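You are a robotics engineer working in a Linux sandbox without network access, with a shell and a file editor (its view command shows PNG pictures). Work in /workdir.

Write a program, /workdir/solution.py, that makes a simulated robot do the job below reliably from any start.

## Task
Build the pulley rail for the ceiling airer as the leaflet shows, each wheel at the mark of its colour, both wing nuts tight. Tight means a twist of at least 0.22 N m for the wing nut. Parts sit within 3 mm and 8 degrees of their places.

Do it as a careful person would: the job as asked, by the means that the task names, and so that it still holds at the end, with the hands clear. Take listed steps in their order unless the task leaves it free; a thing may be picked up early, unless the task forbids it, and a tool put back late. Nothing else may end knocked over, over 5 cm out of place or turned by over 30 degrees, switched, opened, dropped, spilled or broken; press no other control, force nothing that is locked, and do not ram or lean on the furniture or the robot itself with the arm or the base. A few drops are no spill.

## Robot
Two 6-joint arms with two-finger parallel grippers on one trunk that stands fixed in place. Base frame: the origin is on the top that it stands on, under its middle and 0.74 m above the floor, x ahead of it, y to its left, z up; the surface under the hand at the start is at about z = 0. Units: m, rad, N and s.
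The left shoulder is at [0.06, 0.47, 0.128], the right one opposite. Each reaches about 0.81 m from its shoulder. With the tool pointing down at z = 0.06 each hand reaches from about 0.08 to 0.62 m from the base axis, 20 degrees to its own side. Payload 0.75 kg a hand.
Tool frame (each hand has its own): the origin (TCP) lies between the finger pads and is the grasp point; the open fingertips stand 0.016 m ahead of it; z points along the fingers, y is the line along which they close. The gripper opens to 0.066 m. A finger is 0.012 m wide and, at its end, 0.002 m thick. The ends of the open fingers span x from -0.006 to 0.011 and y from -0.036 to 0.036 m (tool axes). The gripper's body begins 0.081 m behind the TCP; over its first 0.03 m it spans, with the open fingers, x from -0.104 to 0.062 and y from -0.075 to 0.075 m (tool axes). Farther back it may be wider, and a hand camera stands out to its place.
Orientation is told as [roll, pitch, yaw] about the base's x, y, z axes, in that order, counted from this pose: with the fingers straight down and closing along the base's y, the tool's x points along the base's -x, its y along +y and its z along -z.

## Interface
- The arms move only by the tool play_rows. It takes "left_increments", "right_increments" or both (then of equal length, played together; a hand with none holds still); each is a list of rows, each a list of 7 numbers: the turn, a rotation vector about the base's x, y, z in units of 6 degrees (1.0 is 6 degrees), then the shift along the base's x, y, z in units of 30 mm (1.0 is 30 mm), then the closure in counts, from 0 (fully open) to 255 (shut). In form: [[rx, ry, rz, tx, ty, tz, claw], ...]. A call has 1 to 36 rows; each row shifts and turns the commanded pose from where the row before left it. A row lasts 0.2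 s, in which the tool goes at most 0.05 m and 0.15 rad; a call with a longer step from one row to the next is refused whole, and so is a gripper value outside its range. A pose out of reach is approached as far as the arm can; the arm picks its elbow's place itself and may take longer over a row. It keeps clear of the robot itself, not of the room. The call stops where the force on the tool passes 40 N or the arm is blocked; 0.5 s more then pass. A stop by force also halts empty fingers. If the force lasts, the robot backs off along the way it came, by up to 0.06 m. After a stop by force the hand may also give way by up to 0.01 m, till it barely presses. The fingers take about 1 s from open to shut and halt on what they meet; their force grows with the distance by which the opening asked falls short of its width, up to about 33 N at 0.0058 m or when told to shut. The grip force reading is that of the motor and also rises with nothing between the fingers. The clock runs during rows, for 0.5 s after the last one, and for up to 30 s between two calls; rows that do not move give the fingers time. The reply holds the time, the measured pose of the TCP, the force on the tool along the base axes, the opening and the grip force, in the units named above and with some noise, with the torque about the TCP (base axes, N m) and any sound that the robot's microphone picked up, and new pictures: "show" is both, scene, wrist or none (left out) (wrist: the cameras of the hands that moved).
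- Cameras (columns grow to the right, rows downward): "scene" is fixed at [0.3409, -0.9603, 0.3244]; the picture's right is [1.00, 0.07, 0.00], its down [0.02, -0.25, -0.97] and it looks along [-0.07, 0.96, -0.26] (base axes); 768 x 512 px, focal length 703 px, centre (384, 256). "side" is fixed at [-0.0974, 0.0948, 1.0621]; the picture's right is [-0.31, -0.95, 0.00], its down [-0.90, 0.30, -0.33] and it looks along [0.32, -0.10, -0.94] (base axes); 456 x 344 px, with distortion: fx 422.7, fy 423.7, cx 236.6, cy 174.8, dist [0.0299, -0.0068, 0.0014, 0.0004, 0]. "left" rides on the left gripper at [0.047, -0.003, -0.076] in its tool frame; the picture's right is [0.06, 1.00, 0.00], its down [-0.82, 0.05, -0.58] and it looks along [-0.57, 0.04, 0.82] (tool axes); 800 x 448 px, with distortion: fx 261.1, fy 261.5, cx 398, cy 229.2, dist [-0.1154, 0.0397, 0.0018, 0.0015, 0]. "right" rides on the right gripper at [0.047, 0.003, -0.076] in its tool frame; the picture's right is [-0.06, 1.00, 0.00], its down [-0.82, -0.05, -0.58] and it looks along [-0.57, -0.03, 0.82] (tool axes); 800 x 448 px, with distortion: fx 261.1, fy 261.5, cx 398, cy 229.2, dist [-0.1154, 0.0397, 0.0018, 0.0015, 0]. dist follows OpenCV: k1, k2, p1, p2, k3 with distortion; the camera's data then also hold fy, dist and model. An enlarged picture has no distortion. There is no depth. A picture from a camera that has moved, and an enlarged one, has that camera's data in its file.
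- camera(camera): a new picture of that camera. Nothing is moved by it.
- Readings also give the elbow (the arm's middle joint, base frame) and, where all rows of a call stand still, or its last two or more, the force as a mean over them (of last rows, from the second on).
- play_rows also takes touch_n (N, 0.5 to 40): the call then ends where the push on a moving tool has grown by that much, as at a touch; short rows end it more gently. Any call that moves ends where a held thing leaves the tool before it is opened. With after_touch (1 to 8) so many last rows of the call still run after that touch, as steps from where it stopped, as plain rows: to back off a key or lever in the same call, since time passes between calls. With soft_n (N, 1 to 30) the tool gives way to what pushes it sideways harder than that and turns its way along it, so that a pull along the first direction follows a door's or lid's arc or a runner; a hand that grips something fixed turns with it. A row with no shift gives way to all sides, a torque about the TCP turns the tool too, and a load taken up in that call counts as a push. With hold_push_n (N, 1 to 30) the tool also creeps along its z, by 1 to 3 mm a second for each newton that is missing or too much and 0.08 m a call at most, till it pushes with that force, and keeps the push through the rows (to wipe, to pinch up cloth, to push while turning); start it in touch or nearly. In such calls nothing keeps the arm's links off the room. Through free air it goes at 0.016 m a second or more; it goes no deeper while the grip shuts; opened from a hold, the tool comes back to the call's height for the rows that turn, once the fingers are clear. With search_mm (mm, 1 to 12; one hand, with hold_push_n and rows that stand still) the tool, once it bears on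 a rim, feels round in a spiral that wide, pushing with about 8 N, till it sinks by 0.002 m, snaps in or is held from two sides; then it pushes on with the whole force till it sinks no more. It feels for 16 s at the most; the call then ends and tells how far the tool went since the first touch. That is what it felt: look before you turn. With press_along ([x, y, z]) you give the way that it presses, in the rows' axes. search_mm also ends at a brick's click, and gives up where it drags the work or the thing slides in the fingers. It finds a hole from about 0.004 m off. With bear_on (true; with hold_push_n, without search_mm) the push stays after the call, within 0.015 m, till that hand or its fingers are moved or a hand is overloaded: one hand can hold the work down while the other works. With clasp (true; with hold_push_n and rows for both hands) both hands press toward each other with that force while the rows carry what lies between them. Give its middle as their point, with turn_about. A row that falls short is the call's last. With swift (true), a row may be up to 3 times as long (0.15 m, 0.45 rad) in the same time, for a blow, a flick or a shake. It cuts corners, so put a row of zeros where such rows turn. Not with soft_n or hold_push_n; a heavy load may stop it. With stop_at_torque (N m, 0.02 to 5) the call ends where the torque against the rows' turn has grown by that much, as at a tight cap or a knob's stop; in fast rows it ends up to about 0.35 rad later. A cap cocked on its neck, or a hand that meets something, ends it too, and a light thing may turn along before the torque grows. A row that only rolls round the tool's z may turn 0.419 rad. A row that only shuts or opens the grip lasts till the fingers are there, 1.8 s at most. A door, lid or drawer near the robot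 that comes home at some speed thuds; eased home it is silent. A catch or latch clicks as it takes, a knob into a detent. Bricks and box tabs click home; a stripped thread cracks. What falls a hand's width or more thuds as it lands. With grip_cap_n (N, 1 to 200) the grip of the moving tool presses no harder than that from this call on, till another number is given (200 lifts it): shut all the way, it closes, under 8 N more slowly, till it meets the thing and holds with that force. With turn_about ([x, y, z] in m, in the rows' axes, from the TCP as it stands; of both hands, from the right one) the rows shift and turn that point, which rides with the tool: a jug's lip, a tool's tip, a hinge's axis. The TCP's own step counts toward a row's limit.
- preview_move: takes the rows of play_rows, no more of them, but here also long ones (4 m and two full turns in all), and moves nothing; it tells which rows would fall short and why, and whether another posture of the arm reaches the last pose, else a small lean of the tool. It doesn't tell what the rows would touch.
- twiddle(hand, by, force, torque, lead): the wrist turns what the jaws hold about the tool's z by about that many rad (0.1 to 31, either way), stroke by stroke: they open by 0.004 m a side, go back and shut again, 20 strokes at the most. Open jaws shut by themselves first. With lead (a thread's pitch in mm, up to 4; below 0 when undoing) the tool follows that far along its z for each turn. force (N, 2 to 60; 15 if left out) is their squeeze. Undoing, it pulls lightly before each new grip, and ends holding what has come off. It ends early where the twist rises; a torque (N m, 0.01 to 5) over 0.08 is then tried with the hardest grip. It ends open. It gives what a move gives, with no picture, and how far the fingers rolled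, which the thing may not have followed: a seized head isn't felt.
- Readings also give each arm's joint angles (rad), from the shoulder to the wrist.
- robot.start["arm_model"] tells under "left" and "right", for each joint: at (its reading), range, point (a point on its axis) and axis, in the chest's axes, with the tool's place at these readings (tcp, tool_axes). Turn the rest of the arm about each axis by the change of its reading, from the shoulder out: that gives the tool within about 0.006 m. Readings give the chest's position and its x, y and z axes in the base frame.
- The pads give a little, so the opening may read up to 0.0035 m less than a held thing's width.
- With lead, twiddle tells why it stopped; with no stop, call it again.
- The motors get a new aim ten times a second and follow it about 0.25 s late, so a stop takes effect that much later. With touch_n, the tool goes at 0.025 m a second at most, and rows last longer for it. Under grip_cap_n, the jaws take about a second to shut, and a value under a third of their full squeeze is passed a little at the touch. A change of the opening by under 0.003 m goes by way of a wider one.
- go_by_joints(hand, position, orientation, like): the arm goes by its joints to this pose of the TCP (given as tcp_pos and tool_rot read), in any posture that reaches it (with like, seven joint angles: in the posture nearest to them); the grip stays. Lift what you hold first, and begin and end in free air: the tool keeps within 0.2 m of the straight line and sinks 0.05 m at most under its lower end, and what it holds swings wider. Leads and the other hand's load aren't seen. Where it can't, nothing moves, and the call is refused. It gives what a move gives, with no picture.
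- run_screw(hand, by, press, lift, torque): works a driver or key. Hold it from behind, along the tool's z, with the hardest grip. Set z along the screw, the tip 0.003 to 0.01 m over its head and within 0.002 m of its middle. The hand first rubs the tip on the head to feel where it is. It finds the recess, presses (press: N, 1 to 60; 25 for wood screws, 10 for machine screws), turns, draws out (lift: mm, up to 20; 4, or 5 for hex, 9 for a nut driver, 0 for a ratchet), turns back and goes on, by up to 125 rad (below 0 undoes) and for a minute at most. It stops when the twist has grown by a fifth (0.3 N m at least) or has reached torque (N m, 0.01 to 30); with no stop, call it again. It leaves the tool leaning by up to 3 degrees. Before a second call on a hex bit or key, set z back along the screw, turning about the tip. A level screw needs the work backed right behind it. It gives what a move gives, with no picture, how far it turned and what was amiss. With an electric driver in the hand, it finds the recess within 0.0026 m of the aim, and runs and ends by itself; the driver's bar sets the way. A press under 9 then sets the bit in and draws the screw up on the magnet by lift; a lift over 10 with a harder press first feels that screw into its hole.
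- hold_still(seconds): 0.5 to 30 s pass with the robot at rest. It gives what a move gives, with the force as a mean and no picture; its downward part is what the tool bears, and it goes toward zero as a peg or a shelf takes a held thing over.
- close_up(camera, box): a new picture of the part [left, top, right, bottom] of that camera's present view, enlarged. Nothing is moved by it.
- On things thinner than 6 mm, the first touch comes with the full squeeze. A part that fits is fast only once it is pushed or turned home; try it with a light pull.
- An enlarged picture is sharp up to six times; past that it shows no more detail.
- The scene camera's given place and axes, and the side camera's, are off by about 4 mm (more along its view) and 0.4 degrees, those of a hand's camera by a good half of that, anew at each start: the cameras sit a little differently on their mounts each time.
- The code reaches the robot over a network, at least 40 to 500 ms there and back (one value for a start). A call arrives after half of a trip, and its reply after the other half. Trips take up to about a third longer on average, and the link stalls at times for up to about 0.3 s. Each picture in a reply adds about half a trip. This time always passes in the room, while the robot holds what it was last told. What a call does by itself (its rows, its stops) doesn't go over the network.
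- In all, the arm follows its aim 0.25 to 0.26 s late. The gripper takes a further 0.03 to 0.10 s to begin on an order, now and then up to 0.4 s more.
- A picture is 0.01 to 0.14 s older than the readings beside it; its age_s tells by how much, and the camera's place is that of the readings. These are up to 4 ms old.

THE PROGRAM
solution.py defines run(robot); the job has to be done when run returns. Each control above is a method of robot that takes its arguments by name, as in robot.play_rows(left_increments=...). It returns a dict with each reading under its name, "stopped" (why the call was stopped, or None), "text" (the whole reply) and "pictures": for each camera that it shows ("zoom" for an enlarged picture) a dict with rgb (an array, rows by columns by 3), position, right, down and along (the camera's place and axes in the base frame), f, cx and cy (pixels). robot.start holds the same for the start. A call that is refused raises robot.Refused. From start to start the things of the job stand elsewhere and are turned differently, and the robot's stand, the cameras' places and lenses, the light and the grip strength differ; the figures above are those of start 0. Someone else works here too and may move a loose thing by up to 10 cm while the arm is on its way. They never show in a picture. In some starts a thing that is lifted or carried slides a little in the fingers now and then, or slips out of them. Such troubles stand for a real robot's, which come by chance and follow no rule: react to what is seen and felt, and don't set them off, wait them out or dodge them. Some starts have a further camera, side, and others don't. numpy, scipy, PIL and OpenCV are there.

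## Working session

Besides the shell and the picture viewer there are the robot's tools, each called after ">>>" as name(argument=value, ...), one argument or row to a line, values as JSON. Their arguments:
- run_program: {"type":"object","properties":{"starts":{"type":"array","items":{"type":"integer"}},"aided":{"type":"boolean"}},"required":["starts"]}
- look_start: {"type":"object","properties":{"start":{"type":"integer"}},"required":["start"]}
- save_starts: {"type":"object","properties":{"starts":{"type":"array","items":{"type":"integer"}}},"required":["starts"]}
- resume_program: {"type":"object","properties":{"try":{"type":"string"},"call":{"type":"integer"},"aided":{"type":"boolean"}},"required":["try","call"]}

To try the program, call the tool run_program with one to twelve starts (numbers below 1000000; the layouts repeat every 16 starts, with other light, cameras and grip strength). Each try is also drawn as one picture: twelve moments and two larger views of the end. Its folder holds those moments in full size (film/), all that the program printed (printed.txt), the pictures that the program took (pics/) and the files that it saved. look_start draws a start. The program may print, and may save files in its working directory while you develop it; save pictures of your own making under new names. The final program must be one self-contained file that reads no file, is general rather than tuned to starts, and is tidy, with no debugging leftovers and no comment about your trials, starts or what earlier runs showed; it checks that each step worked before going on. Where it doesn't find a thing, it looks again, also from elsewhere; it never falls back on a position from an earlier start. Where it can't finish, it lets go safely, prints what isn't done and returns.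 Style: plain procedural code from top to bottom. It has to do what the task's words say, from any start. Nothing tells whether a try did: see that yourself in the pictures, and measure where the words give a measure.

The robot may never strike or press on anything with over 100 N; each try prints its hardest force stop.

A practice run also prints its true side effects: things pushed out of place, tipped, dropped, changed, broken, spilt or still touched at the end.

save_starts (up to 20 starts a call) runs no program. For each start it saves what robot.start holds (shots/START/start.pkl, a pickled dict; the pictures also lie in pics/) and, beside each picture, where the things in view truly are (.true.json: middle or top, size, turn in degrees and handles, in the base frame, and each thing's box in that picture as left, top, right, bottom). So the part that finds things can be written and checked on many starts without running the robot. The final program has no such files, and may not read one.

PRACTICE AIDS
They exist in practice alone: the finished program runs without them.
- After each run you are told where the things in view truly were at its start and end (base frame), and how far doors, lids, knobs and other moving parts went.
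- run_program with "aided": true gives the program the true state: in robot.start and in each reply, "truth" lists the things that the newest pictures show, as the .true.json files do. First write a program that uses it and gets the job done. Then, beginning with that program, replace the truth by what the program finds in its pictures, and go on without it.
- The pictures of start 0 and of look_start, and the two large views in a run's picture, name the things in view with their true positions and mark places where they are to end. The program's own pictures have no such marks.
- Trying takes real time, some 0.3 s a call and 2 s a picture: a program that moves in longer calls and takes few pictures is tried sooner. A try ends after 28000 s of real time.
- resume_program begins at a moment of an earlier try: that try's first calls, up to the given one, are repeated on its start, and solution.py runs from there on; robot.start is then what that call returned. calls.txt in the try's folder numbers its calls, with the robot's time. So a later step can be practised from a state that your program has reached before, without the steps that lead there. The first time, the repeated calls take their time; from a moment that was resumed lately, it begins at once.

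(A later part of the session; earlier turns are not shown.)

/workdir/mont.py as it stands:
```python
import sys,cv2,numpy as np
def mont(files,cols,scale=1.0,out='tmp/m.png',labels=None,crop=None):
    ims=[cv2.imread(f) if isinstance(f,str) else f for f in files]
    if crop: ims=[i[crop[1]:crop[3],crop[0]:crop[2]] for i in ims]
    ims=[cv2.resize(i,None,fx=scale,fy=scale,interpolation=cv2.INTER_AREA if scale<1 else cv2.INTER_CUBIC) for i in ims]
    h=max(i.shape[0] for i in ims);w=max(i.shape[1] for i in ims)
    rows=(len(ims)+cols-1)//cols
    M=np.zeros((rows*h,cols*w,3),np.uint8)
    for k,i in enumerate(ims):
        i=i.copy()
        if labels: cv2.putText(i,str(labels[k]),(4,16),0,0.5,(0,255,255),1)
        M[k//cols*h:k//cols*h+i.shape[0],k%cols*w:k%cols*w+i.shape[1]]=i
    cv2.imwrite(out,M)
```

View /workdir/tmp/m1.png

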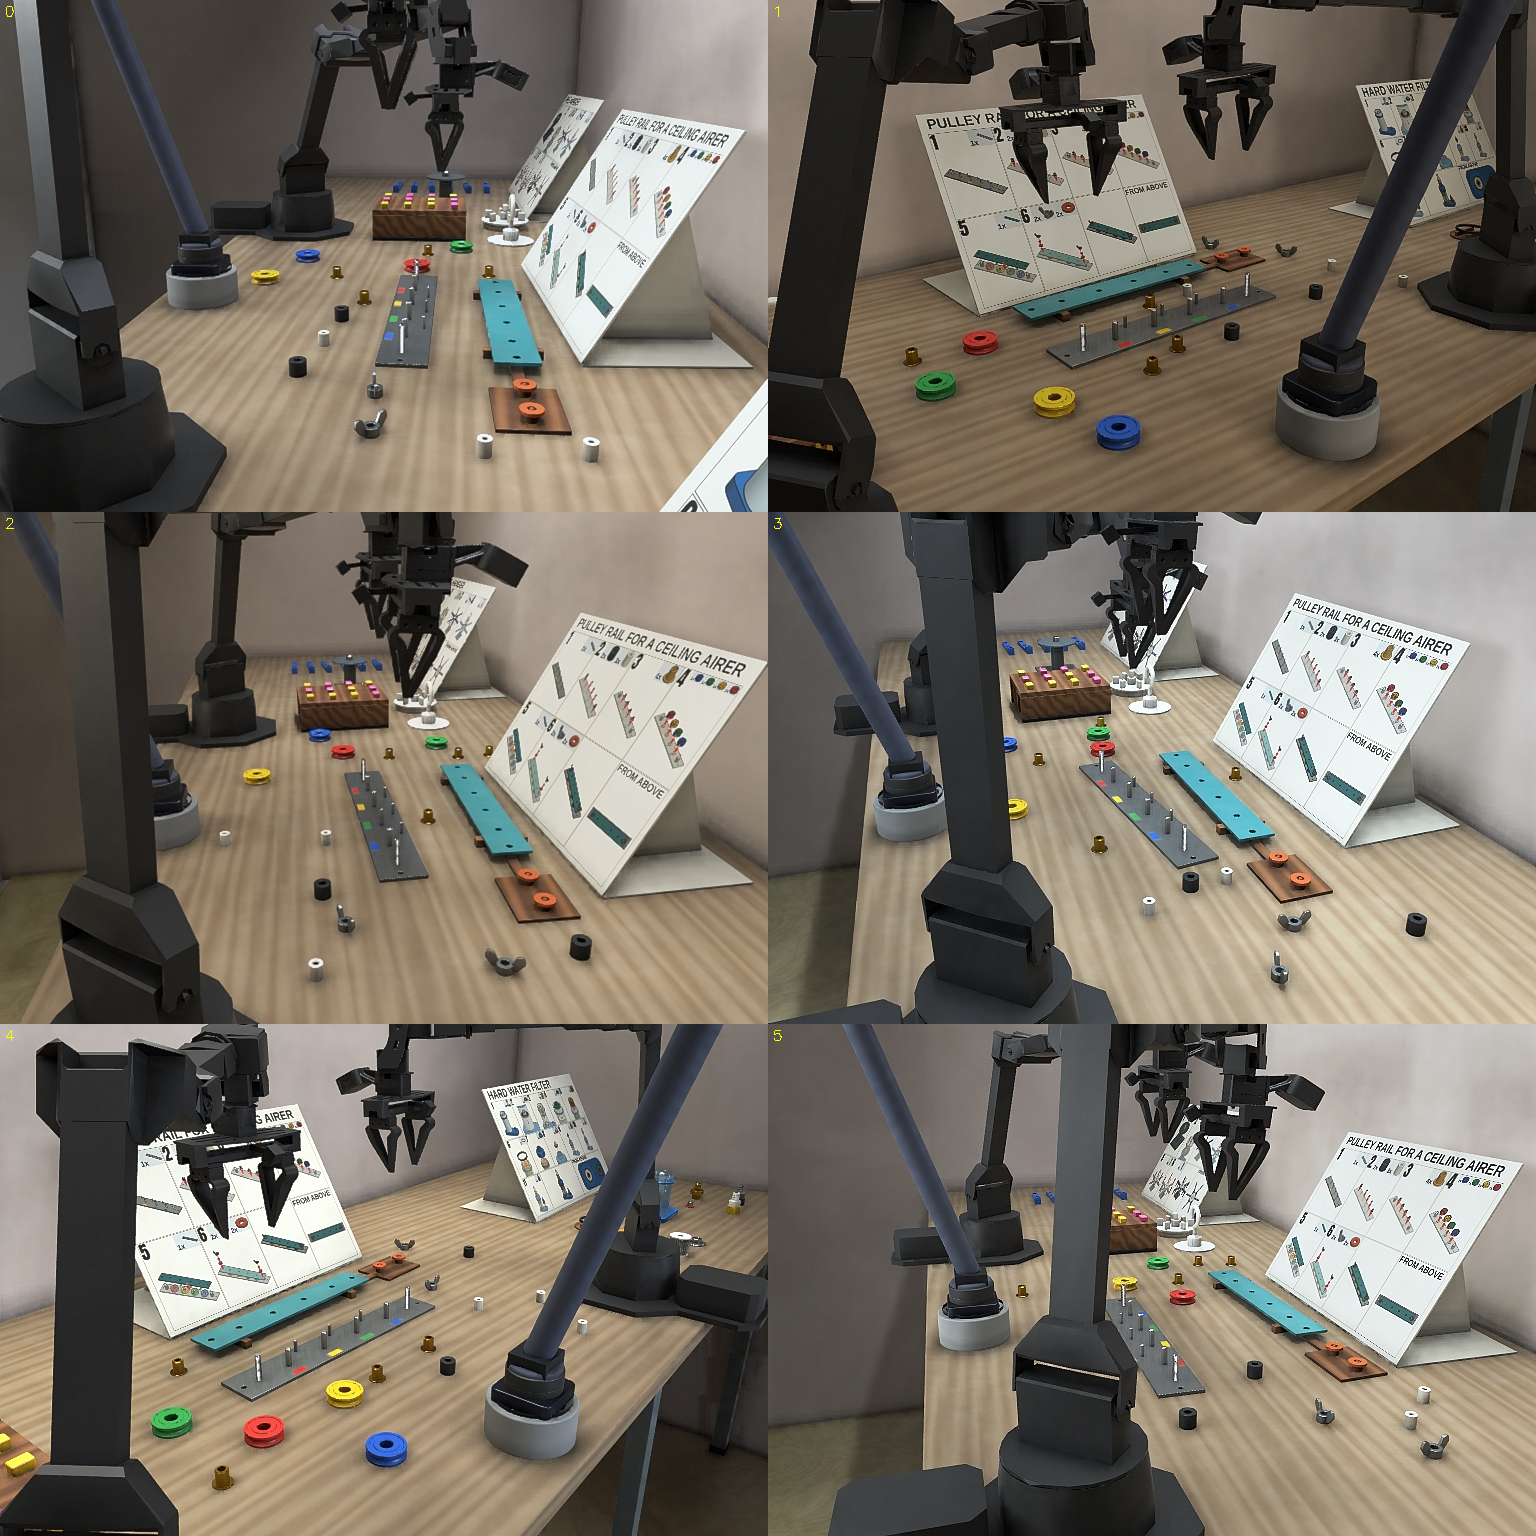

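View /workdir/tmp/m2.png

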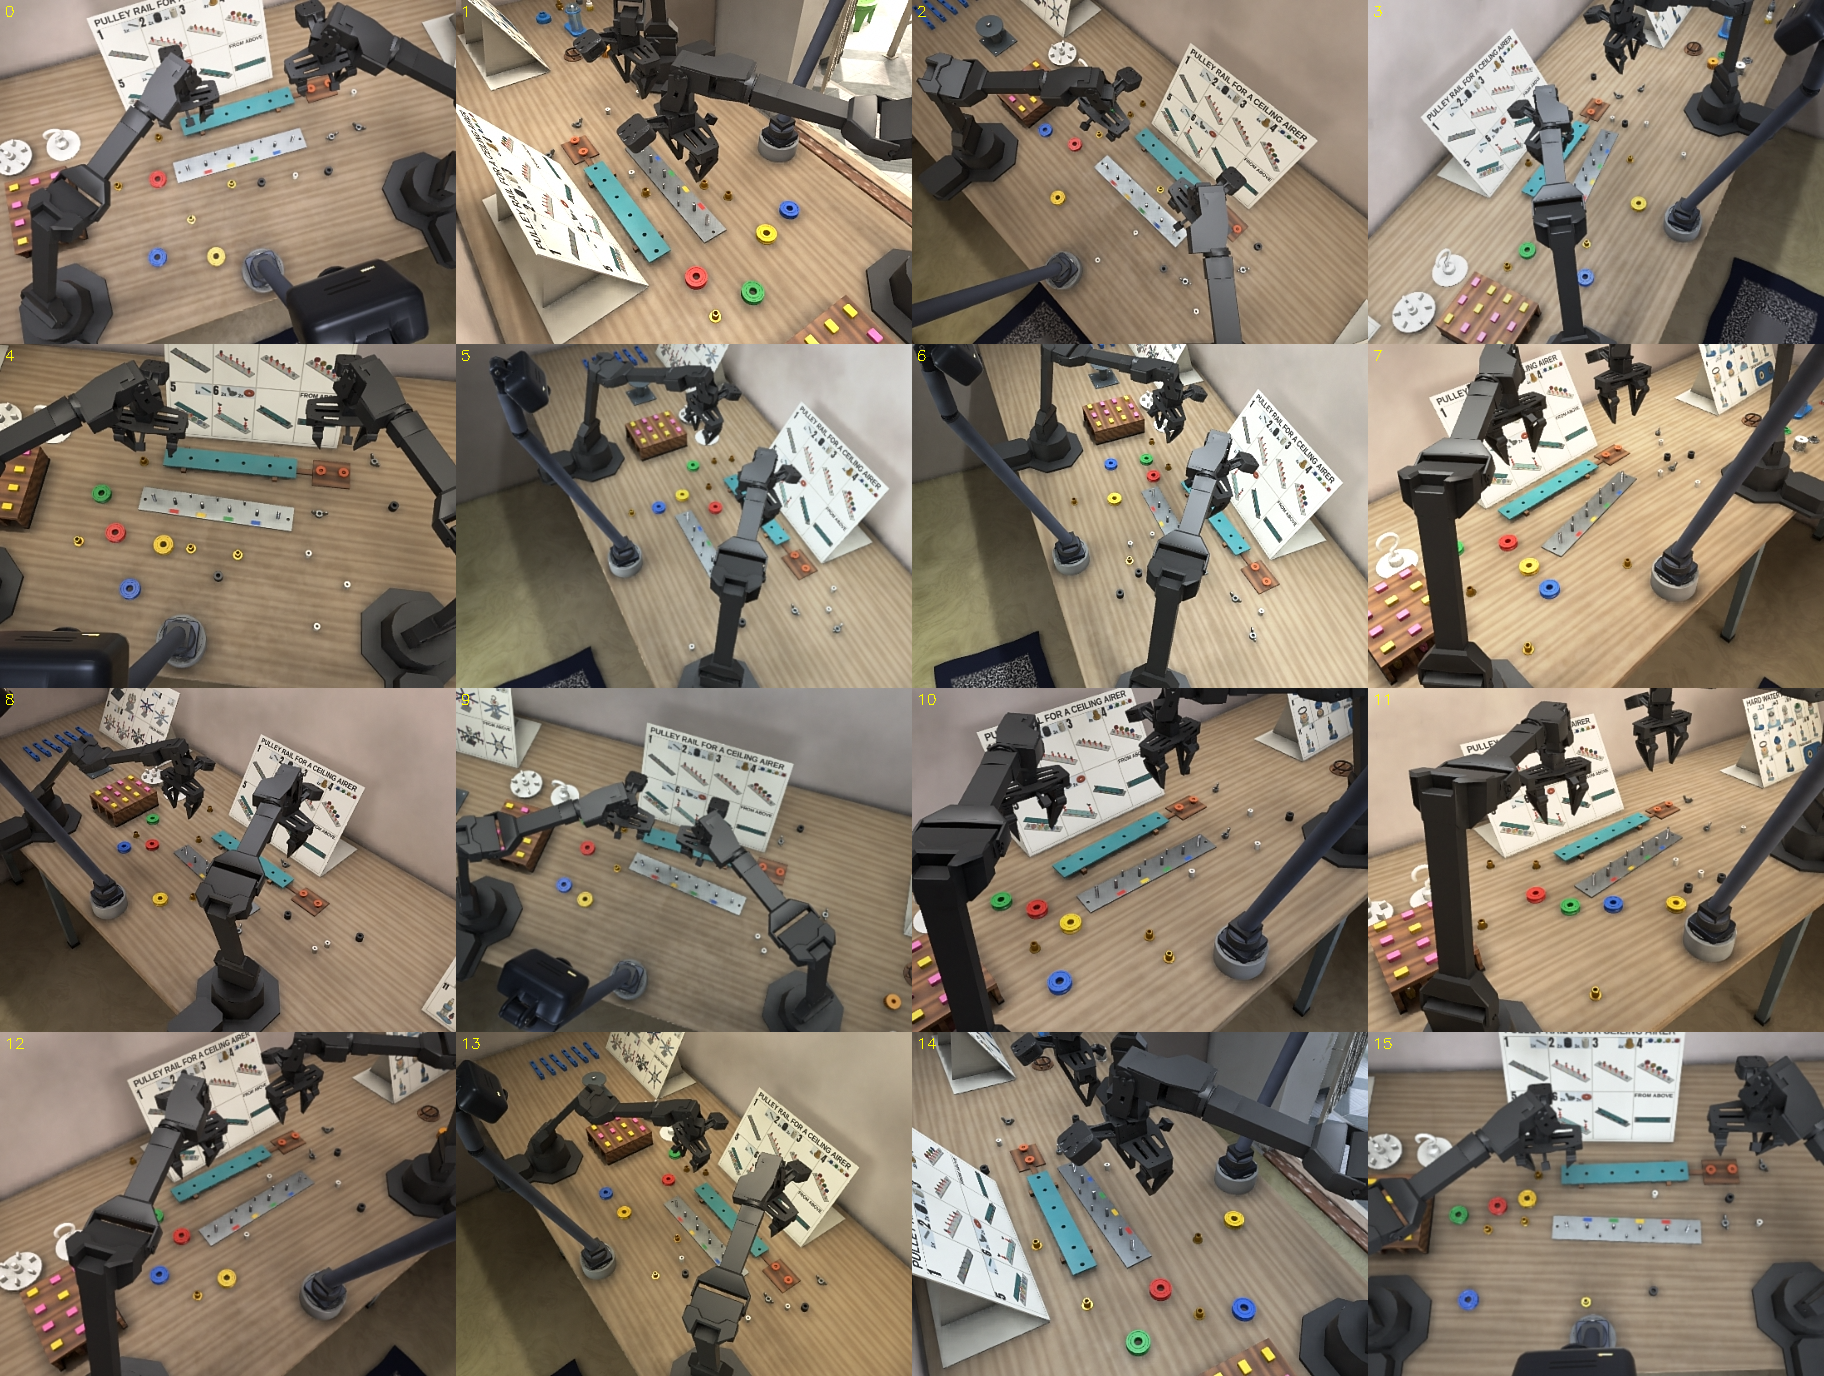

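```bash
cd /workdir; cat > lay.py <<'E'
import json,glob,pickle,sys
import numpy as np
for i in range(16):
    s=pickle.load(open(f'shots/{i}/start.pkl','rb'))
    th={}
    for f in glob.glob(f'shots/{i}/pics/*.true.json'):
        for t in json.load(open(f))['things']:
            th[(t['name'],tuple(t['centre']))]=t
    print(i,'L',s['left_tcp_pos'],'R',s['right_tcp_pos'],'chest',s['chest position'], 'scene',s['pictures']['scene']['position'])
    out=[]
    for k in sorted(th):
        t=th[k]
        n=t['name'].split()
        nm=n[0] if 'wheel' in n else n[-1]
        out.append(f"{nm}({t['centre'][0]:.3f},{t['centre'][1]:.3f}"+(f",{t['yaw']:.0f})" if nm in('rail','plate','nut') else ')'))
    print('   ',' '.join(out))
E
python3 lay.py
cat > solution.py <<'E'
import numpy as np, cv2
def save(name,p):
    cv2.imwrite(name+'.png',p['rgb'][:,:,::-1])
def run(robot):
    r=robot.close_up(camera='scene',box=[130,80,440,330]); print(r['text']); print({k:(v if k!='rgb' else v.shape) for k,v in r['pictures']['zoom'].items()})
    r=robot.close_up(camera='right',box=[400,200,700,448]); print(r['text']); print({k:(v if k!='rgb' else v.shape) for k,v in r['pictures']['zoom'].items()})
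    r=robot.play_rows(left_increments=[[0,0,0,-0.3,0.6,0.3,0]]*12,right_increments=[[0,-0.3,0,-0.1,0.3,0,0]]*12,show='both'); print(r['text'])
    print(r.keys())
    r=robot.close_up(camera='scene',box=[130,80,440,330])
    r=robot.close_up(camera='scene',box=[130,110,290,220])
    r=robot.close_up(camera='scene',box=[270,90,430,200])
    r=robot.close_up(camera='scene',box=[170,190,330,310])
    r=robot.close_up(camera='scene',box=[290,170,450,290])
    r=robot.close_up(camera='scene',box=[420,220,550,300])
    r=robot.close_up(camera='scene',box=[270,280,400,380])
E
```

```text
0 L [0.3453, 0.068, 0.2051] R [0.2862, -0.2072, 0.3031] chest [-0.0001, 0.0, 0.128] scene [ 0.3409 -0.9603  0.3244]
    spacer(0.190,-0.252) spacer(0.215,-0.074) blue(0.112,0.234) bush(0.179,0.128) bush(0.237,0.001) bush(0.325,0.286) bush(0.426,0.150) green(0.386,0.319) washer(0.432,-0.296) red(0.308,0.182) rail(0.308,-0.046,-92) plate(0.431,-0.078,-90) roller(0.205,-0.164) roller(0.385,-0.408) roller(0.476,-0.407) yellow(0.069,0.096)
1 L [0.3425, 0.0822, 0.2049] R [0.3123, -0.1629, 0.2356] chest [-0.0002, 0.0, 0.128] scene [-0.3687  0.5132  0.4018]
    spacer(0.217,-0.082) spacer(0.238,-0.278) blue(0.122,0.170) bush(0.210,0.057) bush(0.235,-0.004) bush(0.365,-0.063) bush(0.410,0.271) green(0.324,0.276) washer(0.430,-0.268) red(0.395,0.188) rail(0.302,-0.050,-90) plate(0.430,-0.050,-90) roller(0.182,-0.419) roller(0.298,-0.393) roller(0.363,-0.133) yellow(0.211,0.190)
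2 L [0.3241, 0.1406, 0.2607] R [0.3069, -0.1748, 0.2468] chest [-0.0001, -0.0001, 0.1282] scene [ 0.1634 -0.8315  0.394 ]
    spacer(0.203,-0.197) spacer(0.443,-0.350) blue(0.247,0.390) bush(0.364,0.253) bush(0.369,-0.024) bush(0.489,0.233) bush(0.548,0.233) green(0.465,0.302) washer(0.442,-0.219) red(0.282,0.281) rail(0.302,0.000,-90) plate(0.453,-0.002,-93) roller(0.087,-0.045) roller(0.185,-0.338) roller(0.219,-0.067) yellow(0.126,0.181)
3 L [0.3441, 0.0775, 0.2052] R [0.2851, -0.2094, 0.3166] chest [0.0001, 0.0, 0.1282] scene [ 0.0353 -0.9369  0.461 ]
    spacer(0.308,-0.277) spacer(0.509,-0.433) blue(0.162,0.259) bush(0.207,0.170) bush(0.229,-0.150) bush(0.358,0.324) bush(0.500,0.006) green(0.336,0.262) washer(0.430,-0.268) red(0.324,0.183) rail(0.318,-0.049,-83) plate(0.430,-0.050,-90) roller(0.089,-0.238) roller(0.245,-0.308) roller(0.355,-0.277) yellow(0.135,-0.009)
4 L [0.3395, 0.0942, 0.2049] R [0.3891, -0.2721, 0.2068] chest [-0.0001, 0.0001, 0.1277] scene [-0.2763  0.6142  0.4487]
    spacer(0.146,-0.056) spacer(0.357,-0.440) blue(0.098,0.130) bush(0.196,0.269) bush(0.202,-0.093) bush(0.206,0.014) bush(0.415,0.160) green(0.316,0.241) washer(0.430,-0.268) red(0.223,0.189) rail(0.309,-0.031,-93) plate(0.430,-0.050,-90) roller(0.061,-0.274) roller(0.157,-0.335) roller(0.219,-0.249) yellow(0.205,0.076)
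5 L [0.3241, 0.1419, 0.2797] R [0.3131, -0.1626, 0.2401] chest [0.0, -0.0001, 0.128] scene [-0.0254 -0.9834  0.3886]
    spacer(0.211,-0.329) spacer(0.337,-0.233) blue(0.177,0.155) bush(0.088,0.176) bush(0.369,0.166) bush(0.446,0.269) bush(0.508,0.251) green(0.365,0.280) washer(0.466,-0.209) red(0.344,0.071) rail(0.234,-0.079,88) plate(0.458,0.009,-88) roller(0.056,-0.331) roller(0.447,-0.402) roller(0.501,-0.354) yellow(0.270,0.169)
6 L [0.3686, 0.1958, 0.2064] R [0.328, -0.1281, 0.2524] chest [0.0002, -0.0001, 0.1281] scene [ 0.1103 -0.8587  0.5225]
    spacer(0.090,-0.159) spacer(0.161,-0.115) blue(0.229,0.324) bush(0.067,0.210) bush(0.152,-0.064) bush(0.400,0.378) bush(0.404,0.241) green(0.348,0.301) washer(0.471,-0.221) red(0.341,0.219) rail(0.311,-0.006,-89) plate(0.451,-0.004,-85) roller(0.173,-0.014) roller(0.246,-0.007) roller(0.417,-0.347) yellow(0.188,0.170)
7 L [0.3306, 0.1242, 0.2523] R [0.3139, -0.1617, 0.2358] chest [-0.0, -0.0002, 0.1281] scene [-0.1217 -0.988   0.4247]
    spacer(0.270,-0.429) spacer(0.313,-0.369) blue(0.177,0.205) bush(0.096,0.326) bush(0.108,0.032) bush(0.293,0.328) bush(0.662,0.204) green(0.429,0.287) washer(0.446,-0.240) red(0.356,0.185) rail(0.302,-0.046,-78) plate(0.443,-0.022,-89) roller(0.170,-0.324) roller(0.276,-0.291) roller(0.379,-0.419) yellow(0.258,0.197)
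8 L [0.2873, -0.0047, 0.2038] R [0.3069, -0.3663, 0.2834] chest [-0.0, 0.0, 0.1282] scene [ 0.5094 -0.9832  0.5621]
    spacer(0.339,-0.388) spacer(0.421,-0.574) blue(0.170,0.178) bush(0.192,-0.145) bush(0.236,0.204) bush(0.372,0.038) bush(0.510,0.136) green(0.326,0.231) washer(0.430,-0.368) red(0.244,0.124) rail(0.289,-0.131,-94) plate(0.430,-0.150,-90) roller(0.128,-0.342) roller(0.301,-0.516) roller(0.339,-0.528) yellow(0.116,-0.087)
9 L [0.3348, 0.1085, 0.2051] R [0.3302, -0.1207, 0.2056] chest [0.0001, -0.0001, 0.1282] scene [ 0.4984 -0.9425  0.401 ]
    spacer(0.362,-0.336) spacer(0.593,-0.350) blue(0.203,0.281) bush(0.300,0.151) bush(0.430,0.176) bush(0.431,0.220) bush(0.519,0.272) green(0.428,0.295) washer(0.430,-0.268) red(0.335,0.260) rail(0.318,-0.065,-97) plate(0.430,-0.050,-90) roller(0.186,-0.332) roller(0.220,-0.305) roller(0.274,-0.334) yellow(0.179,0.204)
10 L [0.3678, 0.1982, 0.2063] R [0.3298, -0.1213, 0.2058] chest [-0.0001, -0.0001, 0.1279] scene [0.3536 0.8569 0.4124]
    spacer(0.206,-0.435) spacer(0.545,-0.392) blue(0.177,0.294) bush(0.088,0.104) bush(0.153,0.098) bush(0.279,0.287) bush(0.573,0.230) green(0.431,0.278) washer(0.419,-0.239) red(0.361,0.232) rail(0.297,-0.031,-95) plate(0.421,-0.021,-91) roller(0.187,-0.280) roller(0.223,-0.092) roller(0.285,-0.371) yellow(0.280,0.201)
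11 L [0.3264, 0.1332, 0.2061] R [0.3187, -0.1508, 0.2542] chest [0.0001, 0.0001, 0.1279] scene [ 0.0858 -0.8658  0.5282]
    spacer(0.114,-0.182) spacer(0.138,-0.090) blue(0.203,0.085) bush(0.039,0.256) bush(0.325,0.345) bush(0.440,0.147) bush(0.515,0.239) green(0.255,0.166) washer(0.453,-0.291) red(0.338,0.206) rail(0.310,-0.067,-82) plate(0.438,-0.074,-86) roller(0.156,-0.155) roller(0.223,-0.412) roller(0.230,-0.144) yellow(0.115,-0.027)
12 L [0.3355, 0.1064, 0.2334] R [0.362, -0.2068, 0.2062] chest [0.0, 0.0001, 0.128] scene [0.4955 0.8099 0.3979]
    spacer(0.119,-0.271) spacer(0.305,-0.373) blue(0.277,0.270) bush(0.180,0.225) bush(0.434,0.311) bush(0.469,0.263) bush(0.655,0.143) green(0.433,0.193) washer(0.436,-0.262) red(0.338,0.169) rail(0.296,-0.057,-91) plate(0.449,-0.044,-93) roller(0.216,-0.282) roller(0.237,0.034) roller(0.353,-0.141) yellow(0.171,0.146)
13 L [0.3498, 0.0358, 0.2039] R [0.3178, -0.319, 0.3171] chest [-0.0, 0.0, 0.1279] scene [ 0.0665 -0.9613  0.5127]
    spacer(0.188,-0.175) spacer(0.400,-0.449) blue(0.145,0.227) bush(0.116,-0.127) bush(0.239,-0.057) bush(0.425,0.166) bush(0.470,0.115) green(0.432,0.250) washer(0.416,-0.308) red(0.346,0.158) rail(0.312,-0.095,-89) plate(0.416,-0.090,-90) roller(0.208,-0.127) roller(0.250,-0.386) roller(0.361,-0.421) yellow(0.154,0.121)
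14 L [0.3278, 0.1323, 0.2611] R [0.3079, -0.1721, 0.2436] chest [-0.0002, 0.0, 0.128] scene [0.0307 0.7862 0.4724]
    spacer(0.263,-0.406) spacer(0.541,-0.309) blue(0.193,0.306) bush(0.180,0.119) bush(0.273,0.275) bush(0.454,0.159) bush(0.497,-0.024) green(0.402,0.275) washer(0.431,-0.288) red(0.313,0.196) rail(0.333,-0.064,-86) plate(0.431,-0.070,-90) roller(0.264,-0.181) roller(0.287,-0.369) roller(0.482,-0.401) yellow(0.081,0.112)
15 L [0.3427, 0.0834, 0.2063] R [0.3059, -0.2859, 0.3099] chest [-0.0001, -0.0, 0.1279] scene [ 0.1381 -0.9839  0.4078]
    spacer(0.104,-0.141) spacer(0.329,-0.346) blue(0.099,0.283) bush(0.086,0.015) bush(0.269,0.250) bush(0.287,0.161) bush(0.410,0.130) green(0.307,0.322) washer(0.406,-0.307) red(0.327,0.228) rail(0.257,-0.087,86) plate(0.405,-0.089,-90) roller(0.262,-0.408) roller(0.346,-0.161) roller(0.485,-0.340) yellow(0.344,0.155)
```

>>> run_program(
  starts=[1],
  aided=true,
)

```text
start 1: the program ran to its end; ended at 6 s after 10 calls; force stops 0; side effects: none; picture: runs/002_start1/film.png
truly, at the start (base frame, m): steel pulley rail middle [0.302, -0.05, 0.02], turned -90.0 degrees; white guide roller middle [0.363, -0.133, 0.009], turned 99.0 degrees; white guide roller middle [0.298, -0.393, 0.009], turned -27.0 degrees; white guide roller middle [0.182, -0.419, 0.009], turned 0.0 degrees; brass bush middle [0.41, 0.271, 0.009], turned 137.0 degrees; red pulley wheel middle [0.395, 0.188, 0.007], turned -135.0 degrees; brass bush middle [0.235, -0.004, 0.009], turned 63.0 degrees; yellow pulley wheel middle [0.211, 0.19, 0.007], turned 32.0 degrees; brass bush middle [0.21, 0.057, 0.009], turned 31.0 degrees; green pulley wheel middle [0.324, 0.276, 0.007], turned -74.0 degrees; brass bush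 middle [0.365, -0.063, 0.009], turned -137.0 degrees; blue pulley wheel middle [0.122, 0.17, 0.007], turned 13.0 degrees; teal cover plate middle [0.43, -0.05, 0.014], turned -90.0 degrees; black spacer middle [0.217, -0.082, 0.009], turned -87.0 degrees; orange fibre washer middle [0.43, -0.268, 0.016], turned -90.0 degrees; black spacer middle [0.238, -0.278, 0.009], turned 168.0 degrees
truly, at the end (base frame, m): steel pulley rail middle [0.302, -0.05, 0.02], turned -90.0 degrees; white guide roller middle [0.363, -0.133, 0.009], turned 99.0 degrees; white guide roller middle [0.298, -0.393, 0.009], turned -27.0 degrees; white guide roller middle [0.182, -0.419, 0.009], turned 0.0 degrees; brass bush middle [0.41, 0.271, 0.009], turned 137.0 degrees; red pulley wheel middle [0.395, 0.188, 0.007], turned -135.0 degrees; brass bush middle [0.235, -0.004, 0.009], turned 63.0 degrees; yellow pulley wheel middle [0.211, 0.19, 0.007], turned 32.0 degrees; brass bush middle [0.21, 0.057, 0.009], turned 31.0 degrees; green pulley wheel middle [0.324, 0.276, 0.007], turned -74.0 degrees; brass bush middle [0.365, -0.063, 0.009], turned -137.0 degrees; blue pulley wheel middle [0.122, 0.17, 0.007], turned 13.0 degrees; teal cover plate middle [0.43, -0.05, 0.014], turned -90.0 degrees; black spacer middle [0.217, -0.082, 0.009], turned -87.0 degrees; orange fibre washer middle [0.43, -0.268, 0.016], turned -90.0 degrees; black spacer middle [0.238, -0.278, 0.009], turned 168.0 degrees
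2.05 times; it has an f, cx and cy of its own
{'position': array([-0.3687,  0.5132,  0.4018]), 'right': array([-0.6245, -0.781 ,  0.    ]), 'down': array([-0.2531,  0.2024, -0.946 ]), 'along': array([ 0.7389, -0.5908, -0.3241]), 'f': 1440.5, 'cx': 586.8, 'cy': 360.4, 'age_s': 0.035, 'rgb': (512, 768, 3)}
1.67 times; it has an f, cx and cy of its own
{'position': array([ 0.2665, -0.1585,  0.3121]), 'right': array([ 0.0534,  0.9985, -0.0123]), 'down': array([ 0.8244, -0.0371,  0.5648]), 'along': array([ 0.5635, -0.0403, -0.8251]), 'f': 435.8, 'cx': 125.0, 'cy': 54.1, 'age_s': 0.018, 'rgb': (448, 800, 3)}
t: 3.6
left_tcp_pos: [0.2375, 0.2952, 0.3206]
left_tool_rot: [0.007, 0.007, -0.007]
left_contact_force: [2.1, -2.6, 3.2]
left_torque: [-0.01, -0.09, 0.11]
left_finger_gap: 0.066
left_grasp_force: 0.1
left_joint angles: [0.777, -0.312, 0.0, 1.585, 0.002, 1.88, 0.77]
left_elbow: [0.0344, 0.4961, 0.4328]
right_tcp_pos: [0.2762, -0.0596, 0.234]
right_tool_rot: [-0.021, -0.359, 0.016]
right_contact_force: [-1.5, -5.2, -2.2]
right_torque: [-0.08, 0.07, 0.06]
right_finger_gap: 0.0661
right_grasp_force: 0.2
right_joint angles: [1.232, 0.278, 0.0, 1.225, -0.342, 1.532, 1.215]
right_elbow: [0.1055, -0.3375, 0.3994]
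left joints allow a turn about the tool's z of: [3.665, -2.269]
right joints allow a turn about the tool's z of: [1.745, -4.189]
chest position: [-0.0002, 0.0, 0.128]
chest axes: [[1.0, 0.0, 0.0], [0.0, 1.0, 0.0], [0.0, 0.0, 1.0]]
dict_keys(['stopped', 'text', 't', 'left_tcp_pos', 'left_tool_rot', 'left_contact_force', 'left_torque', 'left_finger_gap', 'left_grasp_force', 'left_joint angles', 'left_elbow', 'right_tcp_pos', 'right_tool_rot', 'right_contact_force', 'right_torque', 'right_finger_gap', 'right_grasp_force', 'right_joint angles', 'right_elbow', "left joints allow a turn about the tool's z of", "right joints allow a turn about the tool's z of", 'chest position', 'chest axes', 'truth', 'pictures'])
```

```bash
cd /workdir; ls -R runs/002_start1; cat runs/002_start1/calls.txt; cat runs/002_start1/printed.txt | head -20
```

```text
runs/002_start1:
calls.txt
film
film.png
pics
printed.txt
solution.py

runs/002_start1/film:
00_0s.png
01_0s.png
02_0s.png
03_4s.png
04_4s.png
05_4s.png
06_4s.png
07_4s.png
08_4s.png
09_6s.png
10_6s.png
11_6s.png

runs/002_start1/pics:
000_left.json
000_left.png
000_right.json
000_right.png
000_scene.json
000_scene.png
000_side.json
000_side.png
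001_zoom.json
001_zoom.png
002_zoom.json
002_zoom.png
003_left.json
003_left.png
003_right.json
003_right.png
003_scene.json
003_scene.png
004_zoom.json
004_zoom.png
005_zoom.json
005_zoom.png
006_zoom.json
006_zoom.png
007_zoom.json
007_zoom.png
008_zoom.json
008_zoom.png
009_zoom.json
009_zoom.png
010_zoom.json
010_zoom.png
1 0.1 s close_up
2 0.4 s close_up
3 3.6 s play_rows
4 4.0 s close_up
5 4.3 s close_up
6 4.6 s close_up
7 4.8 s close_up
8 5.1 s close_up
9 5.4 s close_up
10 5.7 s close_up
2.05 times; it has an f, cx and cy of its own
{'position': array([-0.3687,  0.5132,  0.4018]), 'right': array([-0.6245, -0.781 ,  0.    ]), 'down': array([-0.2531,  0.2024, -0.946 ]), 'along': array([ 0.7389, -0.5908, -0.3241]), 'f': 1440.5, 'cx': 586.8, 'cy': 360.4, 'age_s': 0.035, 'rgb': (512, 768, 3)}
1.67 times; it has an f, cx and cy of its own
{'position': array([ 0.2665, -0.1585,  0.3121]), 'right': array([ 0.0534,  0.9985, -0.0123]), 'down': array([ 0.8244, -0.0371,  0.5648]), 'along': array([ 0.5635, -0.0403, -0.8251]), 'f': 435.8, 'cx': 125.0, 'cy': 54.1, 'age_s': 0.018, 'rgb': (448, 800, 3)}
t: 3.6
left_tcp_pos: [0.2375, 0.2952, 0.3206]
left_tool_rot: [0.007, 0.007, -0.007]
left_contact_force: [2.1, -2.6, 3.2]
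left_torque: [-0.01, -0.09, 0.11]
left_finger_gap: 0.066
left_grasp_force: 0.1
left_joint angles: [0.777, -0.312, 0.0, 1.585, 0.002, 1.88, 0.77]
left_elbow: [0.0344, 0.4961, 0.4328]
right_tcp_pos: [0.2762, -0.0596, 0.234]
right_tool_rot: [-0.021, -0.359, 0.016]
right_contact_force: [-1.5, -5.2, -2.2]
right_torque: [-0.08, 0.07, 0.06]
right_finger_gap: 0.0661
right_grasp_force: 0.2
right_joint angles: [1.232, 0.278, 0.0, 1.225, -0.342, 1.532, 1.215]
```

View /workdir/runs/002_start1/film.png

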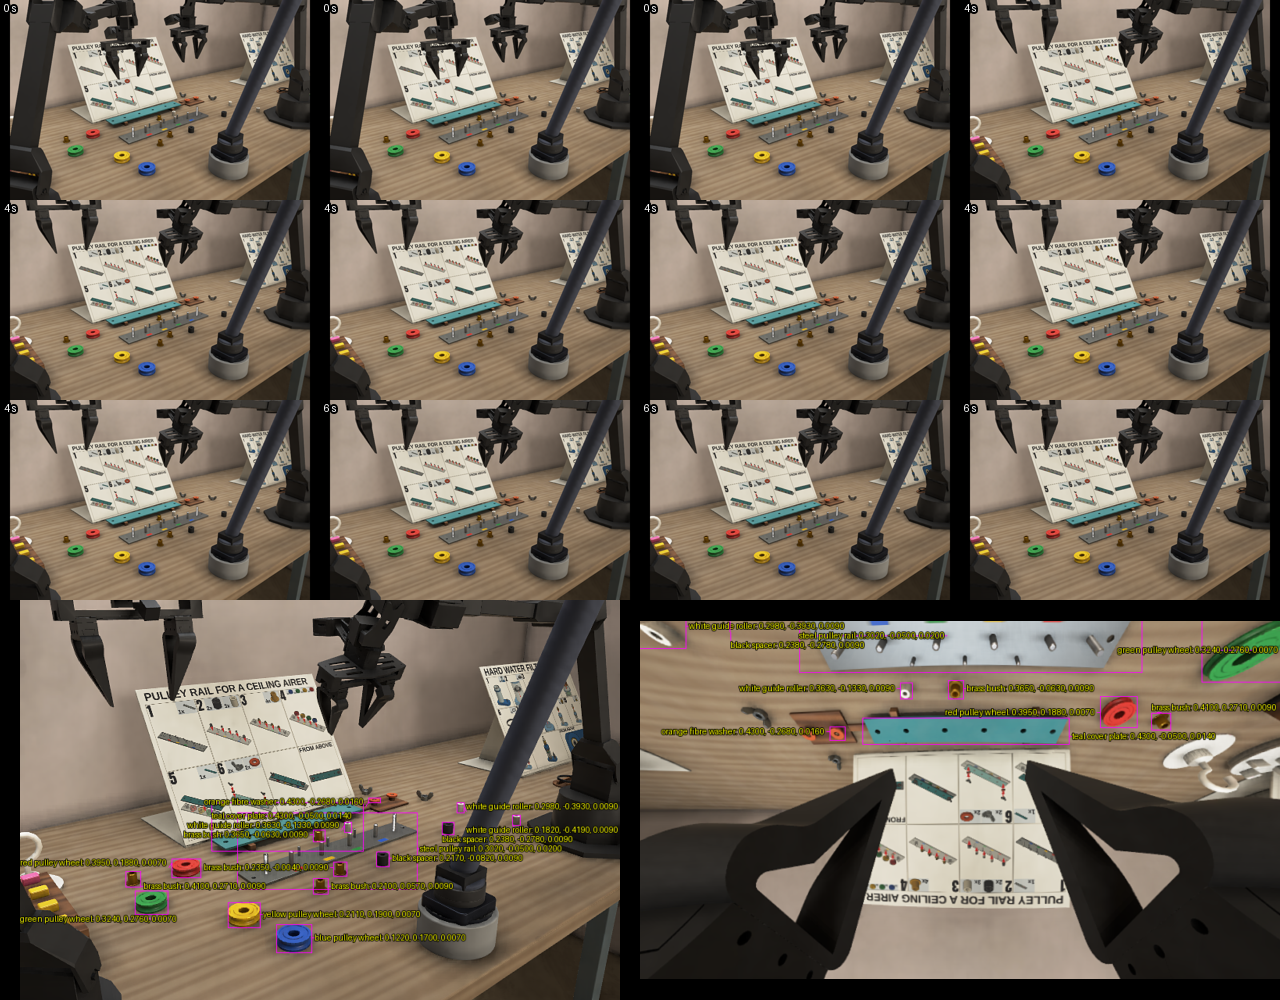

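```bash
cd /workdir; python3 -c "
from mont import *
mont([f'runs/002_start1/pics/{i:03d}_zoom.png' for i in range(5,11)],2,1.2,'tmp/m1.png')
"
```

```text
(no output)
```

View /workdir/tmp/m1.png

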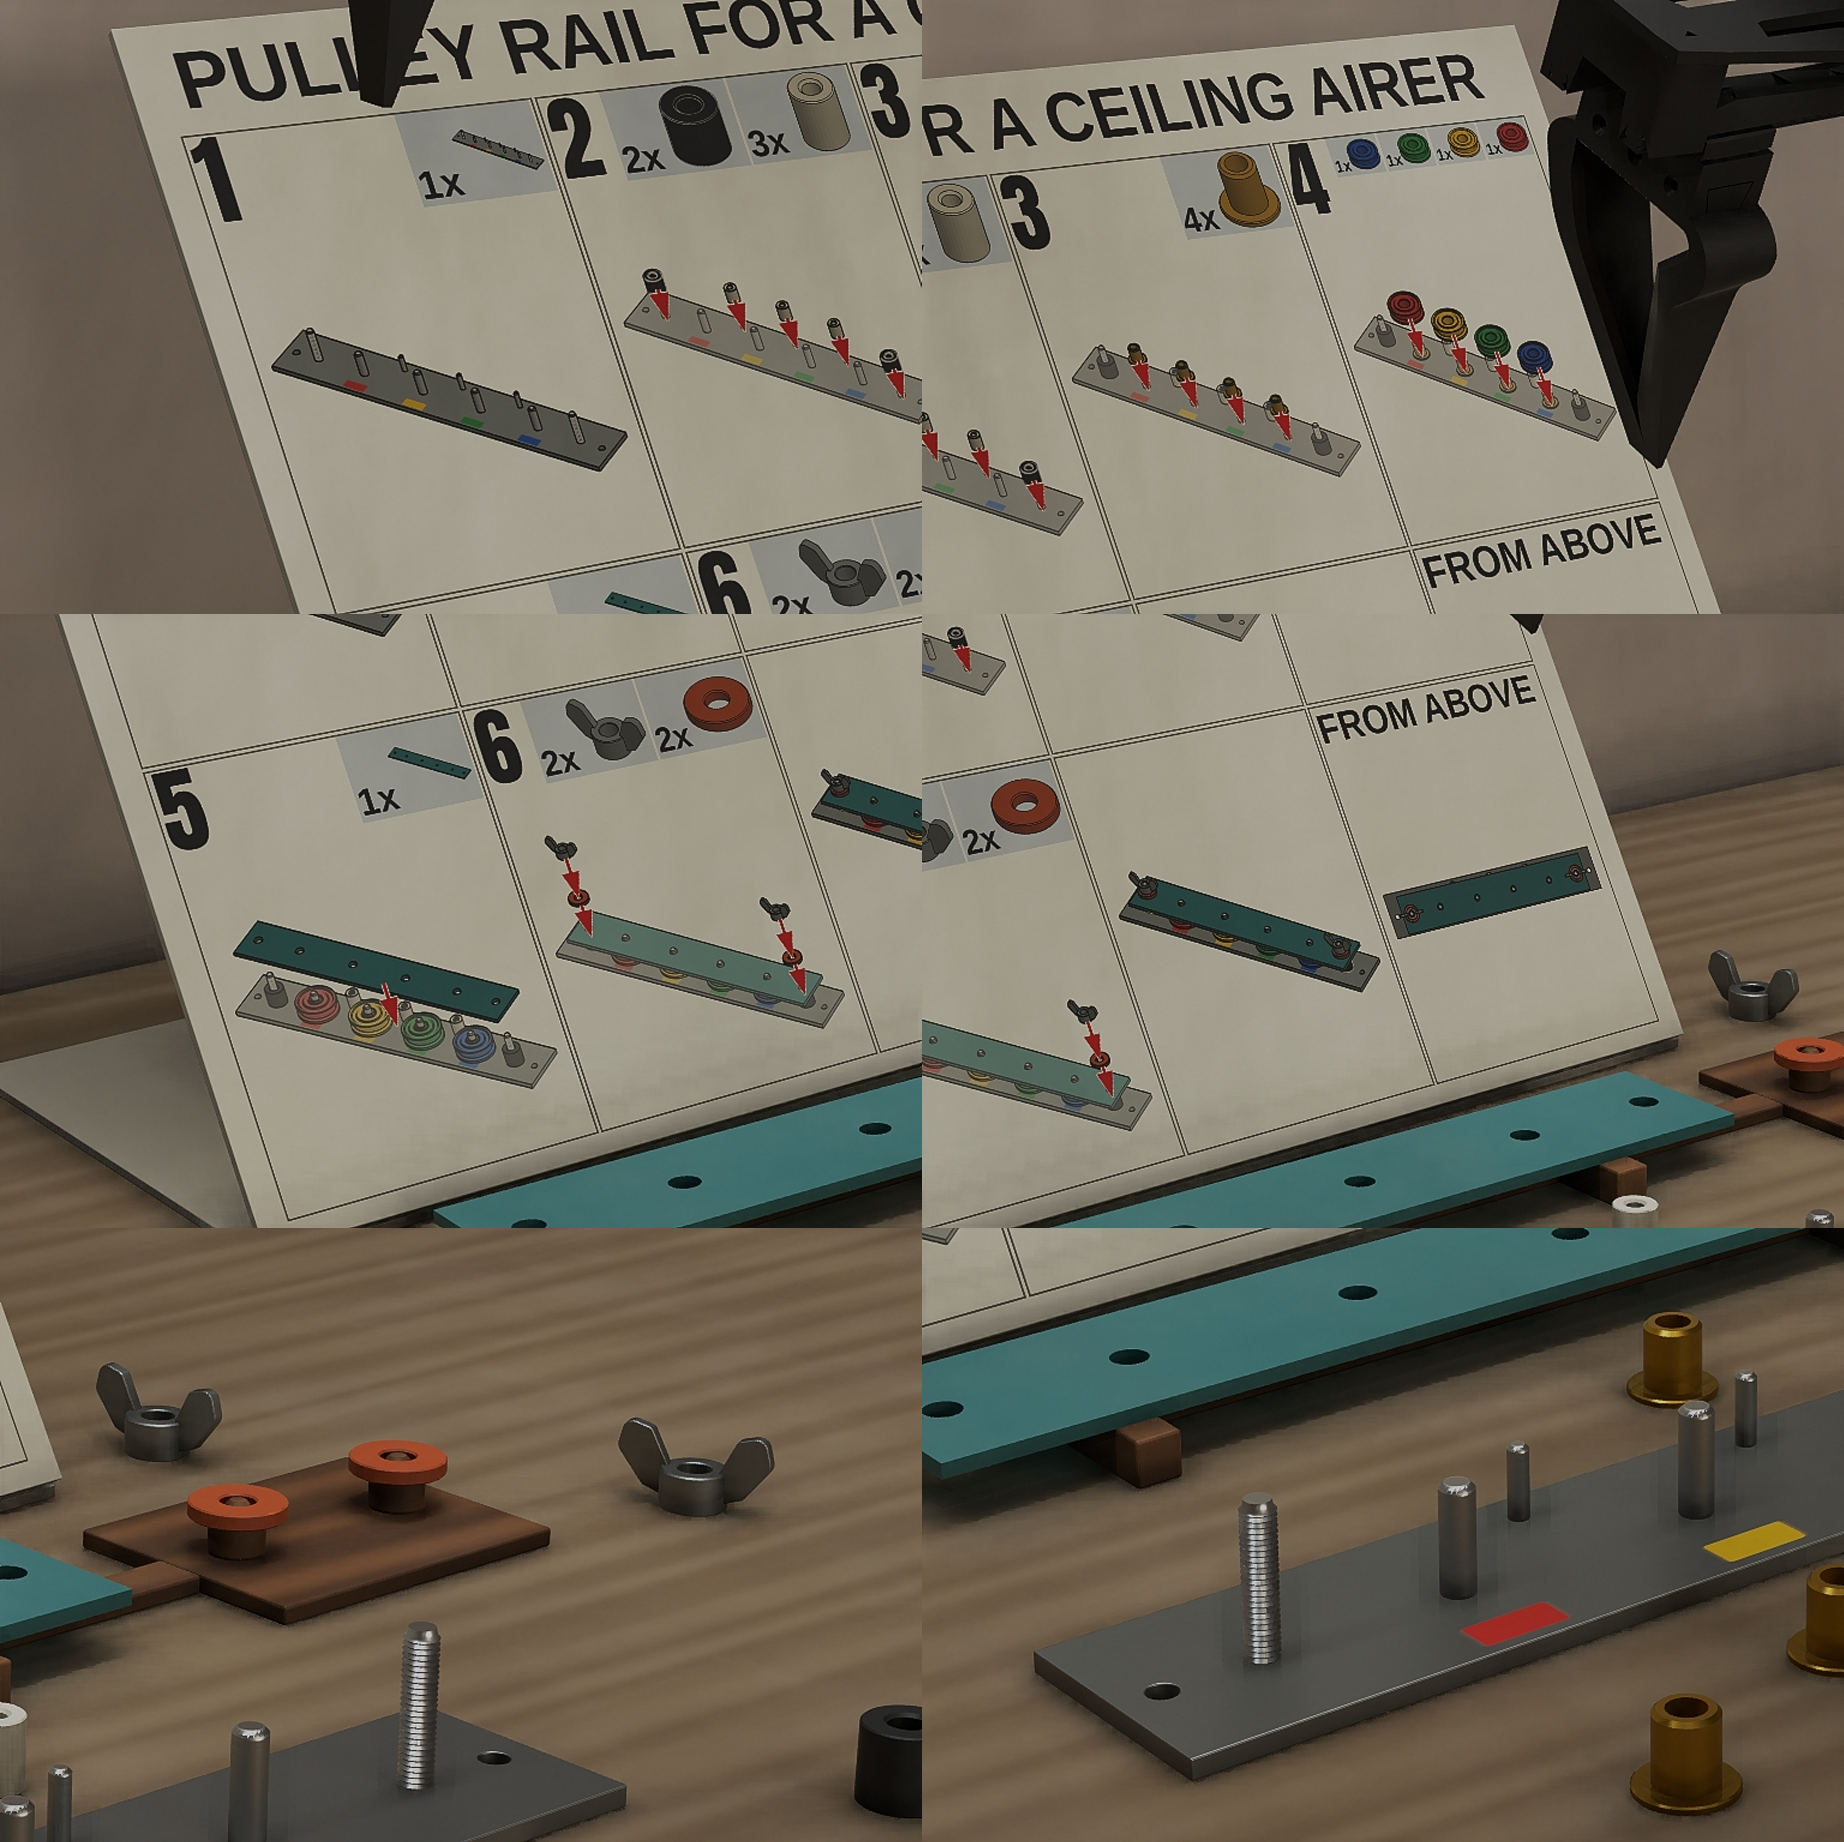

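```bash
cd /workdir; cat > solution.py <<'E'
import numpy as np, pickle, time, os, sys
def run(robot):
    print(os.getcwd(), os.listdir('.'), os.cpu_count(), sys.version)
    log=[]
    cmd=np.zeros(3); p0=np.array(robot.start['right_tcp_pos'])
    def mv(d,n=1,rest=0,**k):
        nonlocal cmd
        d=np.array(d,float)
        rows=[[0,0,0,*(d/30/n),0]]*n+[[0]*7]*rest
        r=robot.play_rows(right_increments=rows,**k)
        cmd=cmd+d
        p=(np.array(r['right_tcp_pos'])-p0)*1000
        print('t%.1f'%r['t'],'d',d,'cmd',cmd.round(1),'err',(p-cmd).round(1),'rot',r['right_tool_rot'],'F',r['right_contact_force'],r['right_joint angles'])
        log.append((d,cmd.copy(),{a:b for a,b in r.items() if a!='pictures'}))
        return r
    mv([0,0,0]);mv([0,0,0]);mv([0,0,0],rest=5)
    mv([0,50,-150],10); mv([0,0,0]); mv([0,0,0],rest=5)
    for ax in range(3):
        for s,n in((1,10),(-1,20),(1,10)):
            for i in range(n):
                d=[0,0,0];d[ax]=s*1.0
                mv(d)
    r=robot.preview_move(right_increments=[[0,0,0,0,8,0,0]]);print(r['text']);print({k:v for k,v in r.items() if k!='text'})
    r=robot.preview_move(right_increments=[[0,0,0,0,2,0,0]]);print(r['text'])
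    r=robot.hold_still(seconds=1);print(r['text'])
    pickle.dump(log,open('log.pkl','wb'))
E
```

```text
(no output)
```

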